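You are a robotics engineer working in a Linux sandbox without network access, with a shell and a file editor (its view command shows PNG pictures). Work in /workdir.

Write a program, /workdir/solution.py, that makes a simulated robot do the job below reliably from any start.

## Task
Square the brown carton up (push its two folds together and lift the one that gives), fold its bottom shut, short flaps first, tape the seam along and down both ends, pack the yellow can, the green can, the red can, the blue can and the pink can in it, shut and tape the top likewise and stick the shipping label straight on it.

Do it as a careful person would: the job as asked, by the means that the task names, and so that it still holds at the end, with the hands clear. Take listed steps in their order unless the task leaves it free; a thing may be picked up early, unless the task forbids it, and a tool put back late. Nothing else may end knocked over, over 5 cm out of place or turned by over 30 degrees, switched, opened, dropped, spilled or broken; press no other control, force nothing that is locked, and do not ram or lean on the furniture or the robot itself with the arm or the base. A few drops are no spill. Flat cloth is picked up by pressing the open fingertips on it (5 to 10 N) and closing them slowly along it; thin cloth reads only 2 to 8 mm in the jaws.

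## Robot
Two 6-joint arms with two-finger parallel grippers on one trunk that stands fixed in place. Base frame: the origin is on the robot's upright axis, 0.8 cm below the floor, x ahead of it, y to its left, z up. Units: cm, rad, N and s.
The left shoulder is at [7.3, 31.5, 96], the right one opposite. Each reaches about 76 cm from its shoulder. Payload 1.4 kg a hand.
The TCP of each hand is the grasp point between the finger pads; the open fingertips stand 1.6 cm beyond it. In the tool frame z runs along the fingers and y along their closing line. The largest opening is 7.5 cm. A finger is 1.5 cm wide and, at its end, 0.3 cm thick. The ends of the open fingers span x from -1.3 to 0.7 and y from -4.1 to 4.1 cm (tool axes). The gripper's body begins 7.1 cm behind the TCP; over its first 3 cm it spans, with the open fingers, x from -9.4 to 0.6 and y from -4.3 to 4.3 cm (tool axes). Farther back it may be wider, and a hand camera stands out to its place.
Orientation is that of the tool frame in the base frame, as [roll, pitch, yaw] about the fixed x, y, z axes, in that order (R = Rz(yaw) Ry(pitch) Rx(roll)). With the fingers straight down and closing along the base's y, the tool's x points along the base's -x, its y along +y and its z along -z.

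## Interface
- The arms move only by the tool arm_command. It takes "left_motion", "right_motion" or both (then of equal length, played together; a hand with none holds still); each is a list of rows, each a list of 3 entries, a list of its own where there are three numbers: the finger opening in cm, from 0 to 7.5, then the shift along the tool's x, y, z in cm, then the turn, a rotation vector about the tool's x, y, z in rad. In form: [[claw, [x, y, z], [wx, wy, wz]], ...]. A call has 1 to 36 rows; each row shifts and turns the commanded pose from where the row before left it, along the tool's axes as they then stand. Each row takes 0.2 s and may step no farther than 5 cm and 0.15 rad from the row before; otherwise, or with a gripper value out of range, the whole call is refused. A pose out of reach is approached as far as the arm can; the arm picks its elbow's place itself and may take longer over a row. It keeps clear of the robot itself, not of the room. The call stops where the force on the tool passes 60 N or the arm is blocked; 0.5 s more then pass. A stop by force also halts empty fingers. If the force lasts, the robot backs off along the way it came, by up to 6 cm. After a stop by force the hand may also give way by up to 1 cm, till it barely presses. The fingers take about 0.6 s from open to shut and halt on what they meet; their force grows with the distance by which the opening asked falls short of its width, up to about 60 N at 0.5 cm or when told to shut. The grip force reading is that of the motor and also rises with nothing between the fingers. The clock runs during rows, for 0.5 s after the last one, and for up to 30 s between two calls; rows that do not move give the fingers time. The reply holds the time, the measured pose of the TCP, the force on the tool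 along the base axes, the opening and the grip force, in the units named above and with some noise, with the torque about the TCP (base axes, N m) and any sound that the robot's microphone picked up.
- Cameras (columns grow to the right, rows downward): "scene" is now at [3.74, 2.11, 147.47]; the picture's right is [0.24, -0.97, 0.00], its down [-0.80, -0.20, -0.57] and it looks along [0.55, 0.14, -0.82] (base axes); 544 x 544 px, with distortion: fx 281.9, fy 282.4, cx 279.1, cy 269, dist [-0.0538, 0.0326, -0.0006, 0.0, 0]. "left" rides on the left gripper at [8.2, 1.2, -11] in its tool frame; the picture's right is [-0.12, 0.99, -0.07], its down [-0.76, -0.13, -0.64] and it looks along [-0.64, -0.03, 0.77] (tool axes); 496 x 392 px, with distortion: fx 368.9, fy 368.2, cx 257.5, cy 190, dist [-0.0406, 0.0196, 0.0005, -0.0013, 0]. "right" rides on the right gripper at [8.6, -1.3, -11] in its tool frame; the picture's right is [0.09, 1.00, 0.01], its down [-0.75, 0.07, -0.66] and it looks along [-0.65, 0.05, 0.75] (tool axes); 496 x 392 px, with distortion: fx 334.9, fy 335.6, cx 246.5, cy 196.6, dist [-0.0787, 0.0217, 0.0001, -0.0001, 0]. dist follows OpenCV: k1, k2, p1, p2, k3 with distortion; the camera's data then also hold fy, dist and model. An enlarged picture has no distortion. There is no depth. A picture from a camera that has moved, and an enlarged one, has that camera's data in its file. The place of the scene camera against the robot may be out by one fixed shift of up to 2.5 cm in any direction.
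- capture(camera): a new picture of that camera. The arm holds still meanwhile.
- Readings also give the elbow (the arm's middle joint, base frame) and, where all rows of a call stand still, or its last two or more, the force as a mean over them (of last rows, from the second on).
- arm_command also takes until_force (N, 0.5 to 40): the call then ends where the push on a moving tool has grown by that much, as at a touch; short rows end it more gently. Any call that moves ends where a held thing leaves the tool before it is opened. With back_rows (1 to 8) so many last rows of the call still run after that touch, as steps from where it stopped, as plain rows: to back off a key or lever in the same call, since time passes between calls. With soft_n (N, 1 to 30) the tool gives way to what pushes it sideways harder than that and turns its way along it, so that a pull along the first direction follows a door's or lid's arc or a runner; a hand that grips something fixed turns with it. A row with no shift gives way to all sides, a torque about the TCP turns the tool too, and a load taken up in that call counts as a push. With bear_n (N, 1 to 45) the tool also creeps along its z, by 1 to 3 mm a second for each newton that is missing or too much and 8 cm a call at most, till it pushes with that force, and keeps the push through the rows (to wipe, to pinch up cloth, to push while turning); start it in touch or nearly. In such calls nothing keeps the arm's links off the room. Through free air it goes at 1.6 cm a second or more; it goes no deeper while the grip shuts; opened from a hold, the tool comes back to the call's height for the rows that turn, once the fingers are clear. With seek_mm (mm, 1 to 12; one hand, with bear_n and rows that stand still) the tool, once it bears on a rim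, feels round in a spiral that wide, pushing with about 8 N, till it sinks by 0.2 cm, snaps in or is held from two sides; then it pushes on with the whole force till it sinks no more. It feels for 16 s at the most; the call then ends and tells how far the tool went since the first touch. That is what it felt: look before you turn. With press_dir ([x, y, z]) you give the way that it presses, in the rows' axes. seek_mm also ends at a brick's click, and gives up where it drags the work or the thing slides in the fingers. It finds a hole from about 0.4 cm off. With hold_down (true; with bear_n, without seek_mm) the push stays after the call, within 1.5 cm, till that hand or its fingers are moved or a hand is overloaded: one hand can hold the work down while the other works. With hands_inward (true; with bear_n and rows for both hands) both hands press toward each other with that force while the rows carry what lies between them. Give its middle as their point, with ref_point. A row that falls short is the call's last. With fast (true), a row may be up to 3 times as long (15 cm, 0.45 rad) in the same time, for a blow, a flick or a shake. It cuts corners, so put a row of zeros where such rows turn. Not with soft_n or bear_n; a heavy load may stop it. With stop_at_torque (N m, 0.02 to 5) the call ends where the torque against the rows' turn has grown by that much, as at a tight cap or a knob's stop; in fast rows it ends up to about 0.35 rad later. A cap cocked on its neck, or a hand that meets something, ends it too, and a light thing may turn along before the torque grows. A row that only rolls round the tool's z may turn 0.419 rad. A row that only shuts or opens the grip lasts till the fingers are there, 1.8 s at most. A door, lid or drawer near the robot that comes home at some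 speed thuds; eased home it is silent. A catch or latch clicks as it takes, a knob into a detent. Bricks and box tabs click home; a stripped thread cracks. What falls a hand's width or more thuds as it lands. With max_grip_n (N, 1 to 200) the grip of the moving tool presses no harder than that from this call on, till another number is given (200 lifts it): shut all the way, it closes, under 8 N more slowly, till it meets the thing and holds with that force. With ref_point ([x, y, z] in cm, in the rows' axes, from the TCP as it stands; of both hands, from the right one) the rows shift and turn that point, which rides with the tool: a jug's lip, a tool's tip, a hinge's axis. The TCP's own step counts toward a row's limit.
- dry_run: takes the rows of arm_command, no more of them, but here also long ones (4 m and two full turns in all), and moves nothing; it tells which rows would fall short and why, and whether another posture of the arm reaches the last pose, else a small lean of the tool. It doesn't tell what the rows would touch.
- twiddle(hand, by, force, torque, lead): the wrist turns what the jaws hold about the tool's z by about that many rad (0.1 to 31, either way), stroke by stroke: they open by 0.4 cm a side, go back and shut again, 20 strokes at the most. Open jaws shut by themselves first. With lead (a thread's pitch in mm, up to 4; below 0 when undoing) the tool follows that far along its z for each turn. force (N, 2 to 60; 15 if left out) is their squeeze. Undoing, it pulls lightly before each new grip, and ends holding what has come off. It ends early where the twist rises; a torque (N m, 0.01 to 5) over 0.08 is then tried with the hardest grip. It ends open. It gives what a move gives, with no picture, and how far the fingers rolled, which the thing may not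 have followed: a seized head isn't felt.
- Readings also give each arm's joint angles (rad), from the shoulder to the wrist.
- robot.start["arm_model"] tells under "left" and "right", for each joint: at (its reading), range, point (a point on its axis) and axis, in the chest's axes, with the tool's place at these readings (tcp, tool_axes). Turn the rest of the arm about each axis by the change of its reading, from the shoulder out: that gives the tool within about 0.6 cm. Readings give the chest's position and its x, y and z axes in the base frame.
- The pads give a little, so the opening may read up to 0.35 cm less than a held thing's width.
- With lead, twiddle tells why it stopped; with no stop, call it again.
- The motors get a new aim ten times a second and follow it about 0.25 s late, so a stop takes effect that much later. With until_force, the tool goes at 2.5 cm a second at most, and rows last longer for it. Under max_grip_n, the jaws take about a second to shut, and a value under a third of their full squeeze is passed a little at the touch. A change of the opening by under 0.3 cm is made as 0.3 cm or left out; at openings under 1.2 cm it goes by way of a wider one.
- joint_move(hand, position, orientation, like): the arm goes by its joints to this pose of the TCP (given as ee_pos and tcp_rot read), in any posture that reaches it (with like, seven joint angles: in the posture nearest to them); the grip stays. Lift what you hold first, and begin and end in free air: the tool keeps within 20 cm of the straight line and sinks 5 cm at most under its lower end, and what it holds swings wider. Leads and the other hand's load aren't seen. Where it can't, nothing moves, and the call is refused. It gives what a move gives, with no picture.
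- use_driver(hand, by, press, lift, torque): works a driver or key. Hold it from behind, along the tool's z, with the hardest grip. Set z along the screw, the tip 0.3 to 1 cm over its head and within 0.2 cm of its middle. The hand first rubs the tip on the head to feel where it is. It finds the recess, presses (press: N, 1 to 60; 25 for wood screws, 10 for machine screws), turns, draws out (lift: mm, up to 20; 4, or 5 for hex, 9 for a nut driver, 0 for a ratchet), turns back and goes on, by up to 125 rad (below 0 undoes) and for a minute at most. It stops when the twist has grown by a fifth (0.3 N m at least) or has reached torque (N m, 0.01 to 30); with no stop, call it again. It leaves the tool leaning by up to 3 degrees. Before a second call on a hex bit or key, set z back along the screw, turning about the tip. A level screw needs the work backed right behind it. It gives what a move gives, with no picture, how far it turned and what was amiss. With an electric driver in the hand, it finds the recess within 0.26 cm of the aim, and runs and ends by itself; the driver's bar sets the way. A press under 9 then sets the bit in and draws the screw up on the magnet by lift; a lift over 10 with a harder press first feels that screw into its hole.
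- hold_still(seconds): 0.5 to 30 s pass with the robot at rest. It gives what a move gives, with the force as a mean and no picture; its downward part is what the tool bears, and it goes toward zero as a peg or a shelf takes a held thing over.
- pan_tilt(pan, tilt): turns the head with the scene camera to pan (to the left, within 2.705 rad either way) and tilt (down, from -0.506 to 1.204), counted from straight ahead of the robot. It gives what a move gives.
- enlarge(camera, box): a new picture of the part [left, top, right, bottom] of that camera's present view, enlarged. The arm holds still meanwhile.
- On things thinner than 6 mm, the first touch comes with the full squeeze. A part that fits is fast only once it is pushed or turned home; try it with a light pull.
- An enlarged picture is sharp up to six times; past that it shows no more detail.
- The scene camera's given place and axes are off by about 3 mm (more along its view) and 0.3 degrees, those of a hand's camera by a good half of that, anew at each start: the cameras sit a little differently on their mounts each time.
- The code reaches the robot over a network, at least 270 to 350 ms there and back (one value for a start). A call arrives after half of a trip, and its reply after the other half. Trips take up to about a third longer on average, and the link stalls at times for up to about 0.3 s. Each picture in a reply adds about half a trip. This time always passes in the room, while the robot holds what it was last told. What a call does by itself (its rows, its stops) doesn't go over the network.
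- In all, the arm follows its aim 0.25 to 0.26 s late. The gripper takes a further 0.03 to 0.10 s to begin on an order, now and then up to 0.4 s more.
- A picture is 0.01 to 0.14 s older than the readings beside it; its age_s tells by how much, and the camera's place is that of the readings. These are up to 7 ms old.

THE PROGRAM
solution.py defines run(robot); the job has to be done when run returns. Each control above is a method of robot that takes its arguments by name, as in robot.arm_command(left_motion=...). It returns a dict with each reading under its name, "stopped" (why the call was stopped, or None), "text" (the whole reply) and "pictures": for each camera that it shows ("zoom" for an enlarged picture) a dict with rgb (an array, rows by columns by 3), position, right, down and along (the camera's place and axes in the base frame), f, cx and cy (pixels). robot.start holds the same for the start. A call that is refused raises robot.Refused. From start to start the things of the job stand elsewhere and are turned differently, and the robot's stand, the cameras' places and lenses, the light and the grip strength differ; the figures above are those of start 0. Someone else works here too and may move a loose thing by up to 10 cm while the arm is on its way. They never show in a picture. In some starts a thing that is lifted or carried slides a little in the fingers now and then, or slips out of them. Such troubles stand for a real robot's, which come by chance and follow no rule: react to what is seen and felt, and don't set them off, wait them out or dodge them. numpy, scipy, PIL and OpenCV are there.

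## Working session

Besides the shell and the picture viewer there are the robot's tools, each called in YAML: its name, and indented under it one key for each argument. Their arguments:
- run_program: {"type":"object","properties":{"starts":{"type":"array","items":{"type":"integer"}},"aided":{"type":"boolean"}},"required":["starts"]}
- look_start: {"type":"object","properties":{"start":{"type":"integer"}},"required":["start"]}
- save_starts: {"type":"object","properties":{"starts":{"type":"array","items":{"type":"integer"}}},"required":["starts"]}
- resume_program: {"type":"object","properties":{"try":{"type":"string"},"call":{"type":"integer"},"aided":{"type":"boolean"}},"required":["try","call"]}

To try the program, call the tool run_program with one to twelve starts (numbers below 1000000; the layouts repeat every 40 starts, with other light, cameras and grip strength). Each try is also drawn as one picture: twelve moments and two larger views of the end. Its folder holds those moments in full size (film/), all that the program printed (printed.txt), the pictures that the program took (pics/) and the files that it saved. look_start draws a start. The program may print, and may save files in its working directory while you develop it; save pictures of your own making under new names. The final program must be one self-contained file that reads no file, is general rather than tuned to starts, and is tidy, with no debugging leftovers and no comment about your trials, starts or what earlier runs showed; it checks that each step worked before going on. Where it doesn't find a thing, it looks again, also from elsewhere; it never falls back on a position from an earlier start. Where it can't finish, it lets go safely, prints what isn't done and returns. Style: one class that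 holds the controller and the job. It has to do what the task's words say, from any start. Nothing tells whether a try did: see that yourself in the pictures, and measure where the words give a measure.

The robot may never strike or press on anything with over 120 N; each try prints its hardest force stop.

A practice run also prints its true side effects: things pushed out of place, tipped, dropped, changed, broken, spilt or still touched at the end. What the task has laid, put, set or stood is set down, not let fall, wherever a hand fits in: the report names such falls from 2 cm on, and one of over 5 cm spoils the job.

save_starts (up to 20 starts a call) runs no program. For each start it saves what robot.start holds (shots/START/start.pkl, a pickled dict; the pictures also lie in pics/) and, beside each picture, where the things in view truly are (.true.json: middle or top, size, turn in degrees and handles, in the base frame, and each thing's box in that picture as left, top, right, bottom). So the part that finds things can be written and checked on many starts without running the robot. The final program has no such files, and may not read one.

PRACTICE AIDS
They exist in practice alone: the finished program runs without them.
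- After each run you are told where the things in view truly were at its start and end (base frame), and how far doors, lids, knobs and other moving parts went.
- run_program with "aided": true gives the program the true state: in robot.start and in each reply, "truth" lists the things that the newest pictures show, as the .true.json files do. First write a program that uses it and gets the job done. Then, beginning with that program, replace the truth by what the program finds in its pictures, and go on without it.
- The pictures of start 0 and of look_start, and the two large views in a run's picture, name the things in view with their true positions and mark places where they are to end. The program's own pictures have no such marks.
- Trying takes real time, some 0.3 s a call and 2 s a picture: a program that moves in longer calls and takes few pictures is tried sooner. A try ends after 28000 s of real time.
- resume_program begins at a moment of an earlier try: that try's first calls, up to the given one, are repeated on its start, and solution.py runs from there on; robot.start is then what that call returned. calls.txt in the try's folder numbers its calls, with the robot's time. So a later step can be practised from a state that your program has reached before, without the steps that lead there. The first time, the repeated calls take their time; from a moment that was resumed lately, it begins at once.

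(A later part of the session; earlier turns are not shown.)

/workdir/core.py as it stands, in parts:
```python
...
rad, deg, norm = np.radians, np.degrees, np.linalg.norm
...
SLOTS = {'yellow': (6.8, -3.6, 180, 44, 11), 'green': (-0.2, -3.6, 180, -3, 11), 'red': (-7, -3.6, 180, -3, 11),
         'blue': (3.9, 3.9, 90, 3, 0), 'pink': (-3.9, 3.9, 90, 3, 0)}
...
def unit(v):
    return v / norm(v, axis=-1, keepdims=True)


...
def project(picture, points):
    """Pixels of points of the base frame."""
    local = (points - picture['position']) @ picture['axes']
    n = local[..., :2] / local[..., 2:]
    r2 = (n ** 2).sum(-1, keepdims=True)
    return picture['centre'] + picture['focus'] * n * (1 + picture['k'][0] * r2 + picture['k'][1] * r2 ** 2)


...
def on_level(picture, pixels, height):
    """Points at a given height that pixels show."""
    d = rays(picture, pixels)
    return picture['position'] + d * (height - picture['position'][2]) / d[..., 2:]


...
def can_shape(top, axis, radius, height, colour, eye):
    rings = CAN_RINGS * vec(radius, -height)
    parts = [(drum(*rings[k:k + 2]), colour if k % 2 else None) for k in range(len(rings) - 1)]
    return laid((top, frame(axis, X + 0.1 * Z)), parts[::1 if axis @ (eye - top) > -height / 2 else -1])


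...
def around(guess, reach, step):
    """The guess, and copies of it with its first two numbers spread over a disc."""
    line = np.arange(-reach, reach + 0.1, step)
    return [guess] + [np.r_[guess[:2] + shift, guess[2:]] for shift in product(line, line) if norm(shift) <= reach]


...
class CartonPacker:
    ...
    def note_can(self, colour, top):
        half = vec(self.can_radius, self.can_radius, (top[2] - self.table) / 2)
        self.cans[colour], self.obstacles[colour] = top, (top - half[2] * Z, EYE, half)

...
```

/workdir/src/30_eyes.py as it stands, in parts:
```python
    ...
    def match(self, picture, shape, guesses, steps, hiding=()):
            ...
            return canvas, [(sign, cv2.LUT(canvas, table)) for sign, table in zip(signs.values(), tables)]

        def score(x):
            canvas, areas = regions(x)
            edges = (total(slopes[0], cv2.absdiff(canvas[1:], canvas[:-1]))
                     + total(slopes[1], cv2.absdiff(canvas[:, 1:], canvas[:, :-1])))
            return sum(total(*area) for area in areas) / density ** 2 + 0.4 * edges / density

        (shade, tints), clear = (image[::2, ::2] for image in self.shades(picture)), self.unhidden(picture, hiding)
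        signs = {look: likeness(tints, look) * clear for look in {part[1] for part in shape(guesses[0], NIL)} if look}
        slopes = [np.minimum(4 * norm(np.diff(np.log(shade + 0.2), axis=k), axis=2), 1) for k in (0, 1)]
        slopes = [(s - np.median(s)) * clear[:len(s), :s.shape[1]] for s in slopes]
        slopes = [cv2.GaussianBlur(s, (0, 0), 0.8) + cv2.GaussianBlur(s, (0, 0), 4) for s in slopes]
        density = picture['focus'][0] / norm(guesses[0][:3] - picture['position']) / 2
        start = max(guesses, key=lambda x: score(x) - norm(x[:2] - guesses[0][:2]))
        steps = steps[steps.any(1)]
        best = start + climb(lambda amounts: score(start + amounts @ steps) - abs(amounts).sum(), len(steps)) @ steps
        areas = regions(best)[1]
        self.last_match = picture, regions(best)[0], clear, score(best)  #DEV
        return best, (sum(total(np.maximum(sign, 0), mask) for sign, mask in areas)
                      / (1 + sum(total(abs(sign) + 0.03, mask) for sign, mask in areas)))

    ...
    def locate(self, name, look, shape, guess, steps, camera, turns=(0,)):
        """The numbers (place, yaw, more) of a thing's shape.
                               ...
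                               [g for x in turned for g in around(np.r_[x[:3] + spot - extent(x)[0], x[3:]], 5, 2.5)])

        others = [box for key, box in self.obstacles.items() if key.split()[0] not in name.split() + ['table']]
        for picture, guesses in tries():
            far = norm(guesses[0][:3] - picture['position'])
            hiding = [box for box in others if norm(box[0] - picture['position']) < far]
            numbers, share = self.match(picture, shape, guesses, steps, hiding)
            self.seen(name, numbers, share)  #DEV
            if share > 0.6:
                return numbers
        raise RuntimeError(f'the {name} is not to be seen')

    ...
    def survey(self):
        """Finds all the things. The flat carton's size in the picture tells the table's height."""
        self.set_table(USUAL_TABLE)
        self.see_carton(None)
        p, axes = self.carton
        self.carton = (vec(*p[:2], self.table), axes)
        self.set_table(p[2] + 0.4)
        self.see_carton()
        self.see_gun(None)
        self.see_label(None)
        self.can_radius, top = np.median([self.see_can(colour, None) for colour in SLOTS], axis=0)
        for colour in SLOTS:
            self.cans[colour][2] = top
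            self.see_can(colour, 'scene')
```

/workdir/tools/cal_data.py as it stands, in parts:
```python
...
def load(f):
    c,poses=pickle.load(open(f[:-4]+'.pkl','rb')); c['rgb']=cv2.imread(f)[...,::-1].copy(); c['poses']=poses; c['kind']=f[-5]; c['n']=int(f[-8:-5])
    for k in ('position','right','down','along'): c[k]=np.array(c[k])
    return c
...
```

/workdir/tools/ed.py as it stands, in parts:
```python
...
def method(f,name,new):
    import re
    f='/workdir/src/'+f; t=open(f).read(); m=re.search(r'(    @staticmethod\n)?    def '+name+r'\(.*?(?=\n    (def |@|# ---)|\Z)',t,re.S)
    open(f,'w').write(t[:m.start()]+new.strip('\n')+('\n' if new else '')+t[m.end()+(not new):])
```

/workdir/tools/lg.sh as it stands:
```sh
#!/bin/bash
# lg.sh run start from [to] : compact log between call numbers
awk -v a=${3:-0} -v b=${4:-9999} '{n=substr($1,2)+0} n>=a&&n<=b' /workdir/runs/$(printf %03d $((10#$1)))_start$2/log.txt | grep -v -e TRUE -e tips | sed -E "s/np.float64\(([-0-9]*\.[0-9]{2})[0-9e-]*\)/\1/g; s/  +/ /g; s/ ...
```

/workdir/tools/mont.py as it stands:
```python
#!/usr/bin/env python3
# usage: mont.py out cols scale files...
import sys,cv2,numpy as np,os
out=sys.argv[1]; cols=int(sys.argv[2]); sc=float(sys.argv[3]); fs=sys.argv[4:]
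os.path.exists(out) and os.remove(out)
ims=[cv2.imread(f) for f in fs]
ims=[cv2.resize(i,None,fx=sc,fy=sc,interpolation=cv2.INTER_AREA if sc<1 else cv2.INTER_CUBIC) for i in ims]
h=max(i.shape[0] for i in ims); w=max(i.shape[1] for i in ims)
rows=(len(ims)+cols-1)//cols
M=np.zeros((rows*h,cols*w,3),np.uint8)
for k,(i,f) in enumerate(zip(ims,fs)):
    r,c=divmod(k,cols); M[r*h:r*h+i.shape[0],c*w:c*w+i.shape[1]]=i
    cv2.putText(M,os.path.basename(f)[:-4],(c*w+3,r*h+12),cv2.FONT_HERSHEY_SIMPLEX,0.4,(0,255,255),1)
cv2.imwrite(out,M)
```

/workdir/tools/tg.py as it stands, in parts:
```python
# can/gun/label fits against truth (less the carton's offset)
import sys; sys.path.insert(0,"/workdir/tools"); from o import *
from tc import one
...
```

View /tmp/m.jpg

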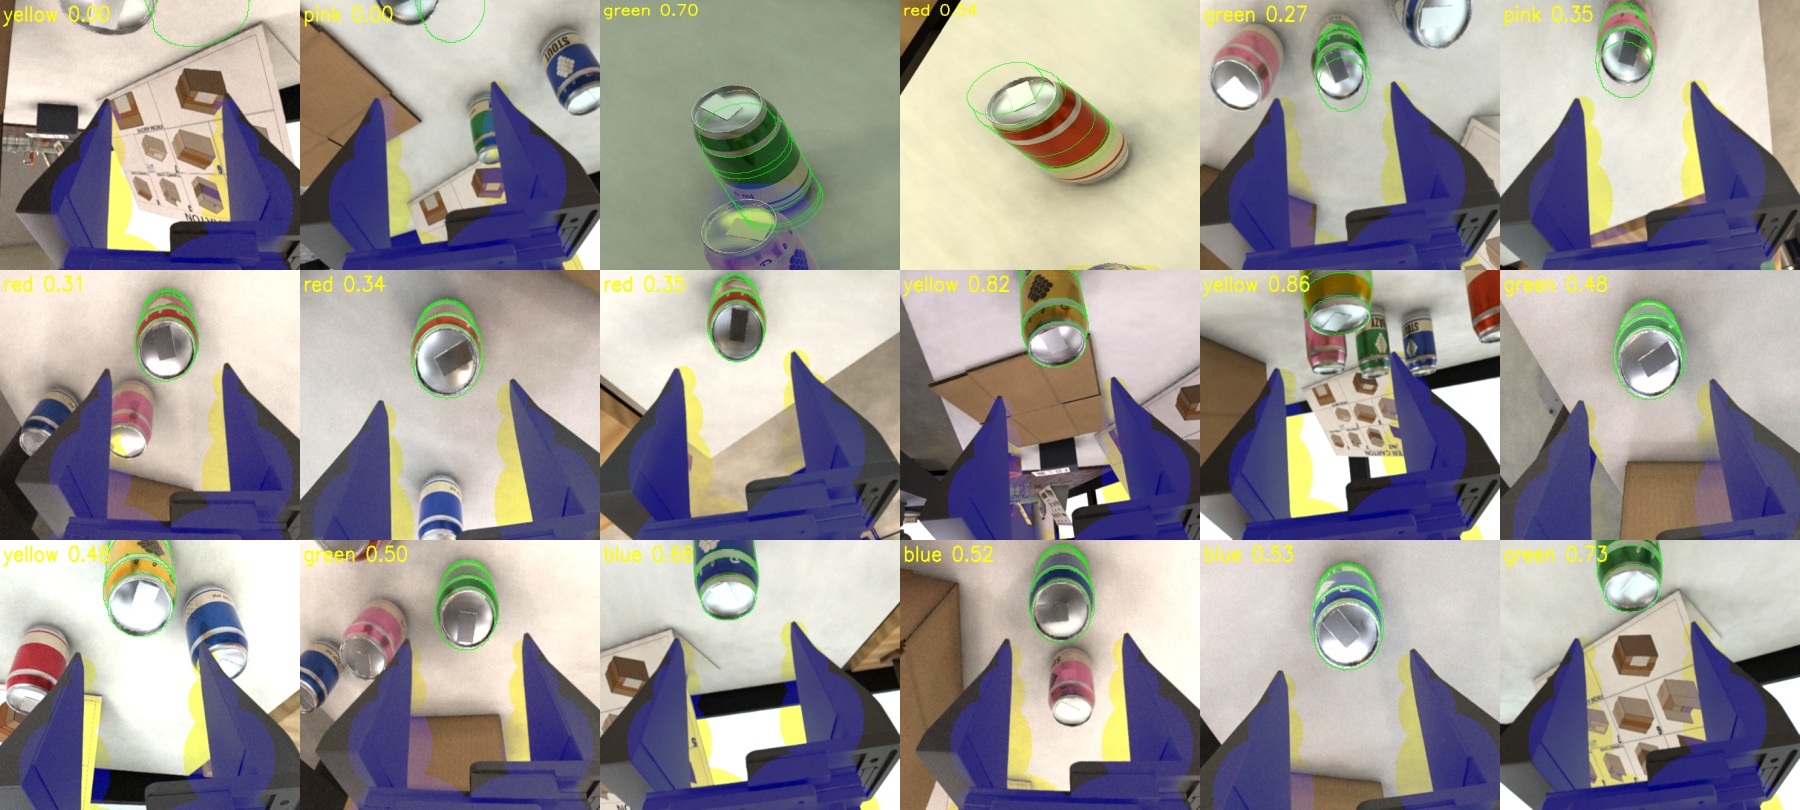

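```bash
cd /workdir && python3 - <<'E'
import sys; sys.path.insert(0,'/workdir/tools'); from ed import *
sub('30_eyes.py',"""        start = max(guesses, key=lambda x: score(x) - norm(x[:2] - guesses[0][:2]))
        steps = steps[steps.any(1)]
""","""        start, steps = best_of(around(best_of(guesses), 2, 0.5)), steps[steps.any(1)]
""","""        (shade, tints), clear =""","""        def best_of(choice):
            return max(choice, key=lambda x: score(x) - norm(x[:2] - guesses[0][:2]))

        (shade, tints), clear =""","share > 0.6","share > 0.45",
"""        self.can_radius, top = np.median([self.see_can(colour, None) for colour in SLOTS], axis=0)
        for colour in SLOTS:
            self.cans[colour][2] = top
            self.see_can(colour, 'scene')
""","""        for colour in SLOTS:
            self.see_can(colour, None)
        self.can_radius, height = np.median([self.see_can(colour, 'scene', True) for colour in SLOTS], axis=0) + 0.1
        for colour, top in self.cans.items():
            self.note_can(colour, on_level(self.overview, project(self.overview, top), height))
""")
method('30_eyes.py','see_can','''
    def see_can(self, colour, camera, any_size=False):
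        """Finds an upright can, and gives its radius and the height of its top."""
        def shape(x, eye):
            return can_shape(x[:3], Z, x[4], x[2] - self.table, colour, eye)

        top, steps = self.cans.get(colour, (self.table + 9) * Z), np.diag([2, 2, 0, 0, 0.7 * any_size])
        steps[2, :3] = 3 * any_size * unit(top - self.overview['position'])
        numbers = self.locate(f'{colour} can', colour, shape, np.r_[top, 0, self.can_radius], steps, camera)
        self.note_can(colour, numbers[:3])
        return numbers[4], numbers[2]
''')
E
cat tools/fake.py tools/fakeall.sh; tools/lg.sh 85 52 | tail -4;  tools/lg.sh 85 43 240 254
```

```text
#!/usr/bin/env python3
# kinematic pre-check of the dev build: fake.py [run dir with pictures]; scene pictures are re-projections of that run's last scene picture
import os,sys,glob,shutil
os.environ['OMP_NUM_THREADS']='1'
W='/tmp/fk'+''.join(sys.argv[2:3]); shutil.rmtree(W,True); os.makedirs(W); os.chdir(W)
G={'FAKE':True}; exec(open('/workdir/solution.py').read(),G); globals().update(G)
src=sys.argv[1] if len(sys.argv)>1 else '065_start18'; f=sorted(glob.glob(f'/workdir/runs/{src}*/p*s.jpg') or glob.glob('/workdir/runs/065_start18/p*s.jpg'))[-1]
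C=pickle.load(open(f[:-4]+'.pkl','rb')); C['rgb']=cv2.imread(f)[...,::-1].copy(); TR=list({t['name']:t for g in sorted(glob.glob(f'/workdir/runs/{src}*/truth*')) if not STATE or int(g[-8:-5])<=STATE['n']+1 for t in json.load(open(g))}.values())
LAY=int(sys.argv[2]) if len(sys.argv)>2 else None; WORST={}
if LAY is not None:
    T={'shipping label':{'name':'shipping label','centre':[64,-30,0],'yaw':-90,'foot_top_z':0},'red tape gun':{'name':'red tape gun','centre':[34,-42,0],'yaw':-90}}
    for g in [g for d in glob.glob('/workdir/runs/*start*') if int(d.split('start')[1])%40==LAY and int(d.split('/')[-1][:3])>83 and os.path.exists(d+'/sights.pkl') for g in sorted(glob.glob(d+'/truth*'))[:1]]: T|={t['name']:t for t in json.load(open(g))}
    T|={t['name']:t for g in glob.glob(f'/workdir/shots/{LAY}/pics/*.true.json') for t in json.load(open(g))['things']}
    can=[t for n,t in T.items() if n.endswith(' can')][0]; z=can['foot_top_z'][0]; T['shipping label']['centre'][2]=z+7.5; T['red tape gun']['centre'][2]=z+2.9
    for i,c in enumerate(SLOTS): T.setdefault(c+' can',dict(can,name=c+' can',centre=[26+8*i,58,z+4]))
    TR=list(T.values())
raw=lambda c:dict(rgb=c['rgb'],position=c['position'],right=c['axes'][:,0],along=c['axes'][:,2],f=c['focus'][0],fy=c['focus'][1],cx=c['centre'][0],cy=c['centre'][1],dist=c['k'])
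class R:
    class Refused(Exception): pass
    AQ=[]
    def __init__(s):
        s.start=dict(STATE['reading']) if STATE else pickle.load(open('/workdir/shots/18/start.pkl','rb')); s.r=dict(s.start,stopped=None,text='',truth=TR); s.n=STATE['n'] if STATE else 0
        s.c=dict(STATE['commanded']) if STATE else {h:(vec(*s.r[h+'_ee_pos']),Rotation.from_euler('xyz',s.r[h+'_tcp_rot']).as_matrix()) for h in HANDS}
    def out(s,**k): s.n+=1; return dict(s.r,**k)
    def arm_command(s,**kw):
        n=len(next(v for k,v in kw.items() if 'motion' in k)); out=[]; AQ=s.AQ; s.AQ=[]; assert 0<n<=36; s.r['t']+=0.2*n+0.85
        for i in range(n):
            Q=[]; m=[]
            for h in HANDS:
                if h+'_motion' in kw:
                    w,d,o=kw[h+'_motion'][i]; p,A=s.c[h]; s.c[h]=(p+A@d,A@rotation(o)); s.r[h+'_opening']=w; assert 0<=w<=7.5,w
                q,mm=inverse(ARMS[h],*s.c[h]); m.append(mm); Q.append(arm_balls(ARMS[h],q[None],hand_balls(s.r[h+'_opening'])))
            g=norm(Q[0][0][0][:,None]-Q[1][0][0],axis=-1)-Q[0][1][:,None]-Q[1][1]
            out.append((g.min(),min((box_gap(P,b)-r).min() for P,r in Q for b in TRUNK),*m,*np.unravel_index(g.argmin(),g.shape)))
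        out=np.array(out)
        D=s.dev; st=[f for f in traceback.extract_stack() if f.name not in('move','play','call','arm_command','move_both','nudge','grip','travel','roll','approach','park')][-1]
        if LAY is not None:
            for k,v,lim in (('lean',-round(D.leant),-22 if 'gun' in st.name else -9),('hands',out[:,0].min(),-0.6 if 'bottom_long' in st.name else 0.2),('body',out[:,1].min(),0.3),('mL',out[:,2].min(),0.03),('mR',out[:,3].min(),0.03),*[(n,min((box_gap(P,b)-r).min() for P,r in AQ) if AQ else 9,-0.1) for n,b in D.obstacles.items() if n not in('table','carton') and not(n[:3]=='gun' and 'gun' in st.name) and not(n in SLOTS and '_can' in st.name) and not(n=='feeder' and 'label' in st.name)]):
                if v<lim and st.name in os.environ.get('V','').split(): print('  ',st.name,open('/workdir/solution.py').readlines()[st.lineno-1].strip()[:60],k,round(float(v),2),out[out[:,0].argmin(),4:] if k=='hands' else [(i%2,i//2,int(g.argmin())) for i,(P,r) in enumerate(AQ) for g in [np.min([box_gap(P,b) for b in ([D.obstacles[k]] if k in D.obstacles else TRUNK)],0)-r] if g.min()<v+1e-6][:1],n)
                if v<lim: WORST[st.name+':'+k]=min(WORST.get(st.name+':'+k,9),round(float(v),2))
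        elif out[:,:2].min()<0.7 or out[:,2:4].min()<0.06: print(s.n+1,[f'{f.name}:{f.lineno}' for f in traceback.extract_stack()][3:-3],'gap,body,margins',out[:,:4].min(0),'pair',out[out[:,0].argmin(),4:],'rows',out[:,:4].argmin(0),n)
        D=s.dev; names=' '.join(f.name for f in traceback.extract_stack())
        for h in HANDS:
            if s.r[h+'_opening']==0: s.r[h+'_opening']=2*D.can_radius if '_can' in names and h=='left' else 2.17 if h=='right' and('gun' in names or 'tape' in names) else 0.25
        for h in HANDS:
            p,A=forward(ARMS[h],D.posture[h]-D.joint_error(h,D.posture[h]-D.joint_offset[h])); s.r[h+'_ee_pos']=p.tolist(); s.r[h+'_tcp_rot']=Rotation.from_matrix(A).as_euler('xyz').tolist()
        return s.out(text='heard: snap' if 'tape_seam' in names else '')
    def capture(s,camera): return s.out(pictures={camera:raw(C)})
    def enlarge(s,camera,box):
        k=544/(box[2]-box[0]); c=dict(C,rgb=cv2.resize(C['rgb'][box[1]:box[3],box[0]:box[2]],(544,544),interpolation=cv2.INTER_CUBIC),focus=C['focus']*k,centre=(C['centre']+.5-box[:2])*k-.5)
        return s.out(pictures={'zoom':raw(c)})
    def joint_move(s,hand,position,orientation): s.c[hand]=(vec(*position),Rotation.from_euler('xyz',orientation).as_matrix()); return s.out()
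    def __getattr__(s,k): return lambda **kw:s.out()
ini=Dev.__init__
def init(s,r,st): r.dev=s; ini(s,r,st)
Dev.__init__=init; Dev.show=Dev.tell=Dev.dump=lambda *a,**k:None; Dev.picture=CartonPacker.picture
le=Dev.lead
def lead(s,h,a):
    r=le(s,h,a); s.robot.AQ.append(arm_balls(s.arm[h],s.posture[h][None],hand_balls(a[2]))); return r
Dev.lead=lead
ro=Dev.roll
def roll(s,*w,**k):
    x,z,t=ro(s,*w,**k); return (10.6 if x>10.7 and z<0 else 8.5 if x>10 and z>0.5 else x),(0.9 if z>0 and x>-11.7 else -0.5 if z>0 else z),t
Dev.roll=roll
G['run'](R())
if LAY is not None: print(LAY,WORST,[l.strip()[-110:] for l in open('log.txt') if 'FAILED' in l],[l.split('POINT')[1].strip() for l in open('log.txt') if 'POINT' in l][-2]); sys.exit()
print(''.join(l[:900] for l in open('log.txt') if 'FAILED' in l or 'UNREACH' in l or 'POINT end' in l))
#!/bin/bash
cd /workdir; echo "$@" | tr ' ' '\n' | xargs -P2 -I{} python3 tools/fake.py 078 {} | tr -d "'" | sed 's/sticking the label on//; s/RuntimeError://; s/FAILED//'
[98] gripped | l [30.1 30.2 78.8] lag [-0.3 0 -0.2] F [-0 -0 2] w 5.38
[99] STOP stopped in row 4 (left hand): the held thing left the tool; the commanded pose is now the measured one
[99] FAILED RuntimeError: a move failed: stopped in row 4 (left hand): the held thing left the tool; the commanded pose is now the measured one
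[99] CP end t 186.2
[240] carton [38.78 0.35 92.7] -23 87.4 [90 90 90.3 90.3]
[241] squeezed | l [41.6 7.5 85.3] lag [-0.2 -0.1 -0.2] F [-4 -9 0] w 0.0 | r [35.7 -7.3 86.6] lag [0.3 0.3 1.1] F [6 11 -3] w 4.97
[242] lifted | l [42.6 7.2 102.9] lag [-0.6 -0.3 -0.2] F [0 -10 3] w 0.0 | r [38.7 -7.5 102.2] lag [-0.1 -0 -0.9] F [4 10 1] w 4.98
[244] rolled | l [42.7 7.3 102.9] lag [-0.4 -0.2 -0.2] F [0 -10 2] w 0.0 | r [38.8 -7.4 102.8] lag [-0.1 0.1 -0.3] F [3 9 -1] w 4.98
[246] TEXT heard: thud
[249] carton [40.36 -2.01 85.5] -16 87.4 [0.7 -0.5 0.5 1.4]
[249] CP turning the carton over t 509.9
[252] carton [43.79 -0 85.5] -4 87.4 [0.7 -0.5 0.6 0.9]
[254] carton [43.79 -0 85.5] -4 87.4 [0.7 -0.5 0.6 0.9]
```

```bash
cd /workdir && grep -h -E '\] (near|far|right|left|bridge|squeezed|rolled) |thud' runs/08[45]*/log.txt | sed -E 's/  +/ /g; s/\[ /[/g; s/ \]/]/g; s/\.([] ])/\1/g' | cut -c1-170; grep -n -E '^ *24[5-8]' runs/085_start43/calls.txt | cut -c1-200; rm -f /tmp/m.jpg; python3 tools/mont.py /tmp/m.jpg 4 0.8 runs/085_start43/p24[359]z.jpg runs/085_start43/p252z.jpg; grep -h -A0 'brown carton"' runs/085_start43/truth_249.json | python3 -c "
import json,sys
for t in json.load(sys.stdin):
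    if t['name'] in ('brown carton','brown carton inside'): print(t)"
```

```text
[189] right TRUE babo=4 frbo=90 frto=1 lebo=90 lewa=88 ribo=90 ([39.2, -7.5, 87.5], -16.0, 90) [41.3, -0.1, 92.5]
[194] left TRUE babo=90 bato=4 frbo=90 frto=-3 lebo=90 lewa=87 ribo=90 ([39.6, -6.5, 87.5], -15.0, 90) [41.6, 0.9, 92.4]
[247] squeezed | l [43.4 7.5 85.9] lag [-0.3 -0.2 0.2] F [-3 -8 0] w 0.0 | r [39.8 -7.8 86.6] lag [0.4 0.3 0.9] F [0 7 -1] w 4.95
[250] rolled | l [43.1 7.4 103.3] lag [-0 -0.1 -0] F [-4 -8 -1] w 0.0 | r [38.2 -7.1 103.8] lag [-0.6 0.4 0.5] F [4 7 -2] w 4.98
[251] rolled TRUE babo=90 frbo=90 frto=1 lebo=90 rito=1 ([40.8, -7.3, 100.0], 167.0, 88) [42.5, 0.3, 95.2]
[362] near | l [50.7 6.5 88.6] lag [3.1 0.5 0.3] F [-6 -0 4] w 4.11 | r [30.4 6.8 85.6] lag [-2.8 1.6 0.3] F [12 3 -25] w 0.27
[366] far | l [51 6.4 90.1] lag [5.4 -0.5 4.6] F [-4 -2 -15] w 4.08 | r [30.7 6.9 85.7] lag [-2.4 1.7 0.4] F [11 2 -24] w 0.27
[370] bridge [6.73 2.67 3.08]
[183] right TRUE babo=2 frbo=90 frto=5 lebo=90 lewa=88 ribo=90 ([38.0, -7.9, 87.3], -17.0, 90) [40.3, -0.6, 92.2]
[188] left TRUE babo=90 bato=2 frbo=90 lebo=90 lewa=87 ribo=90 ([38.1, -7.3, 87.3], -17.0, 90) [40.4, 0.0, 92.2]
[241] squeezed | l [41.6 7.5 85.3] lag [-0.2 -0.1 -0.2] F [-4 -9 0] w 0.0 | r [35.7 -7.3 86.6] lag [0.3 0.3 1.1] F [6 11 -3] w 4.97
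[244] rolled | l [42.7 7.3 102.9] lag [-0.4 -0.2 -0.2] F [0 -10 2] w 0.0 | r [38.8 -7.4 102.8] lag [-0.1 0.1 -0.3] F [3 9 -1] w 4.98
[245] rolled TRUE babo=90 frbo=90 lebo=90 lewa=87 ([38.2, -7.2, 100.5], 170.0, 89) [39.4, 0.4, 95.7]
[246] TEXT heard: thud
[376] near | l [47.6 5.7 87.5] lag [0.3 0.1 -0.6] F [-1 0 3] w 3.98 | r [32.8 4.8 84.3] lag [-0.1 -0.1 -0.5] F [-2 -0 -15] w 0.0
[380] far | l [41.2 5.7 84.6] lag [0.4 -0.1 -0.2] F [-0 -0 -3] w 3.95 | r [32.8 4.8 84.3] lag [-0 -0.1 -0.5] F [-2 -0 -15] w 0.0
[384] bridge [0.55 4.33 -1.24]
[390] right | l [38.8 9.6 84.2] lag [0.6 0.2 -0.3] F [1 -0 -16] w 7.46 | r [44.7 0.1 90.3] lag [-0 -2.6 4.6] F [7 18 -23] w 2.1
[391] right TRUE babo=90 bato=-1 frto=18 leto=97 lewa=87 rito=98 ([38.6, -2.3, 79.9], 180.0, 90) [38.6, 5.4, 74.9]
[397] left | l [44.3 10.2 85.3] lag [-0.6 -0.6 -0.4] F [-0 2 -2] w 0.0 | r [46 3 90.3] lag [1.2 0.3 4.7] F [3 7 -28] w 1.36
[398] left TRUE babo=90 bato=-12 frto=9 lebo=90 leto=90 lewa=87 rito=60 ([39.9, 1.8, 79.9], -179.0, 90) [39.8, 9.5, 74.9]
[186] right TRUE babo=11 bato=1 lebo=82 lewa=89 ribo=82 ([40.8, -3.7, 87.1], -17.0, 88) [43.0, 3.5, 92.2]
[191] left TRUE babo=-96 bato=1 frbo=49 lebo=89 lewa=87 ribo=85 ([43.4, 3.0, 79.0], -19.0, 23) [42.9, 1.6, 88.0]
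[192] right TRUE babo=2 frbo=90 lebo=96 lewa=87 ribo=96 ([38.2, -7.8, 86.2], -17.0, 90) [40.4, -0.4, 91.2]
[197] left TRUE babo=90 frbo=90 frto=-3 lebo=91 lewa=87 ribo=91 ([38.4, -6.6, 86.2], -17.0, 90) [40.7, 0.7, 91.2]
[249] squeezed | l [42.8 7.3 84.4] lag [-0.4 -0.1 -0] F [-2 -9 -0] w 0.0 | r [39 -8.1 85.6] lag [0.7 0.3 1.2] F [3 11 -4] w 4.98
[252] rolled | l [42.7 7.2 102] lag [-0.4 -0.3 0] F [0 -10 2] w 0.0 | r [38.6 -7.4 102.1] lag [-0.3 0.1 0.1] F [4 10 -2] w 4.98
[253] rolled TRUE babo=90 bato=-1 frbo=90 frto=1 lebo=90 lewa=87 ([38.9, -7.4, 99.4], 169.0, 88) [40.1, 0.3, 94.7]
[376] near | l [50.8 5.4 87.1] lag [3.1 -0.1 0.1] F [-6 0 3] w 4.03 | r [33.5 7.9 89.1] lag [0.4 2.9 5.9] F [8 4 -30] w 1.42
[380] far | l [46.1 6.6 83.1] lag [0.5 -0.3 -0.1] F [0 0 -3] w 3.96 | r [33.7 8.1 89.1] lag [0.6 3.1 5.9] F [6 3 -29] w 1.45
[384] bridge [0.48 4.47 -1.93]
[391] right | l [45.1 7.2 82.8] lag [1.2 -4.1 -0] F [2 7 -12] w 7.46 | r [49.5 2.2 86.9] lag [-0.4 0.3 2.3] F [3 3 -11] w 0.0
[392] right TRUE babo=90 bato=-5 leto=102 lewa=87 rito=-14 ([42.6, -4.0, 78.8], 168.0, 90) [44.2, 3.5, 73.8]
[193] right TRUE babo=11 bato=17 frbo=20 lebo=84 lewa=89 ribo=80 ([37.8, -4.7, 87.7], -18.0, 90) [40.2, 2.6, 92.6]
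[198] left TRUE babo=21 bato=5 frbo=-1 lebo=84 lewa=91 ribo=80 ([39.5, -1.2, 87.6], -18.0, 89) [41.8, 6.0, 92.7]
[183] right TRUE babo=2 frbo=90 frto=2 lebo=94 lewa=87 ribo=94 ([37.4, -7.7, 87.8], -18.0, 90) [39.8, -0.4, 92.8]
[188] left TRUE babo=90 frbo=90 frto=-2 lebo=91 lewa=87 ribo=91 ([37.8, -6.8, 87.8], -18.0, 90) [40.2, 0.5, 92.8]
[239] squeezed | l [42.1 6.8 85.8] lag [-0.3 -0.1 -0.2] F [-3 -8 0] w 0.0 | r [38 -8.3 87] lag [0.4 0.5 1] F [1 7 -1] w 4.97
[242] rolled | l [43.1 7.4 103.5] lag [-0 -0.1 -0.1] F [-3 -9 -0] w 0.0 | r [38.4 -7.1 103.8] lag [-0.5 0.4 0.2] F [4 7 -1] w 4.99
[243] rolled TRUE babo=90 bato=-1 frbo=90 frto=1 lebo=90 lewa=87 ([38.1, -7.1, 100.4], 167.0, 89) [39.8, 0.5, 95.6]
[375] near | l [47.8 5.4 88] lag [0.3 0.3 -0.6] F [-1 0 3] w 3.96 | r [32.8 4.6 84.6] lag [-0.2 0 -0.4] F [-1 1 -17] w 0.0
[379] far | l [41.3 5.2 84.7] lag [0 -0.1 -0.2] F [1 0 -3] w 3.95 | r [32.8 4.6 84.6] lag [-0.2 0 -0.4] F [-1 1 -17] w 0.0
[383] bridge [0.25 4.51 -1.69]
[389] right | l [38.9 9.4 84.3] lag [0.2 0.4 -0.3] F [3 -0 -17] w 7.47 | r [45.6 3.1 86.1] lag [0.5 1 -0.1] F [-1 -3 -4] w 0.0
[390] right TRUE babo=90 bato=-1 frto=90 leto=102 lewa=87 rito=102 ([39.0, -2.7, 80.4], 179.0, 90) [39.1, 5.0, 75.4]
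[396] left | l [44.2 6.4 86.1] lag [-0.1 0.4 -0.1] F [1 -1 -7] w 0.0 | r [45.4 2.9 85.8] lag [0.3 0.8 -0.3] F [-0 -2 -13] w 0.0
[397] left TRUE babo=90 bato=90 frto=90 lebo=90 leto=90 lewa=87 rito=90 ([38.9, -2.8, 80.4], 179.0, 90) [39.1, 4.9, 75.4]
245:245 501.4 s enlarge
246:246 505.4 s arm_command
247:247 507.6 s arm_command
248:248 509.9 s arm_command
{'name': 'brown carton', 'centre': [38.6, -9.4, 79.7], 'size': [21.0, 11.1, 0.4], 'yaw': 164.0, 'tilt': 79, 'foot_top_z': [74.2, 85.2]}
{'name': 'brown carton inside', 'top': [40.8, -1.2, 76.3], 'size': [19.8, 13.8], 'yaw': 164.0}
```

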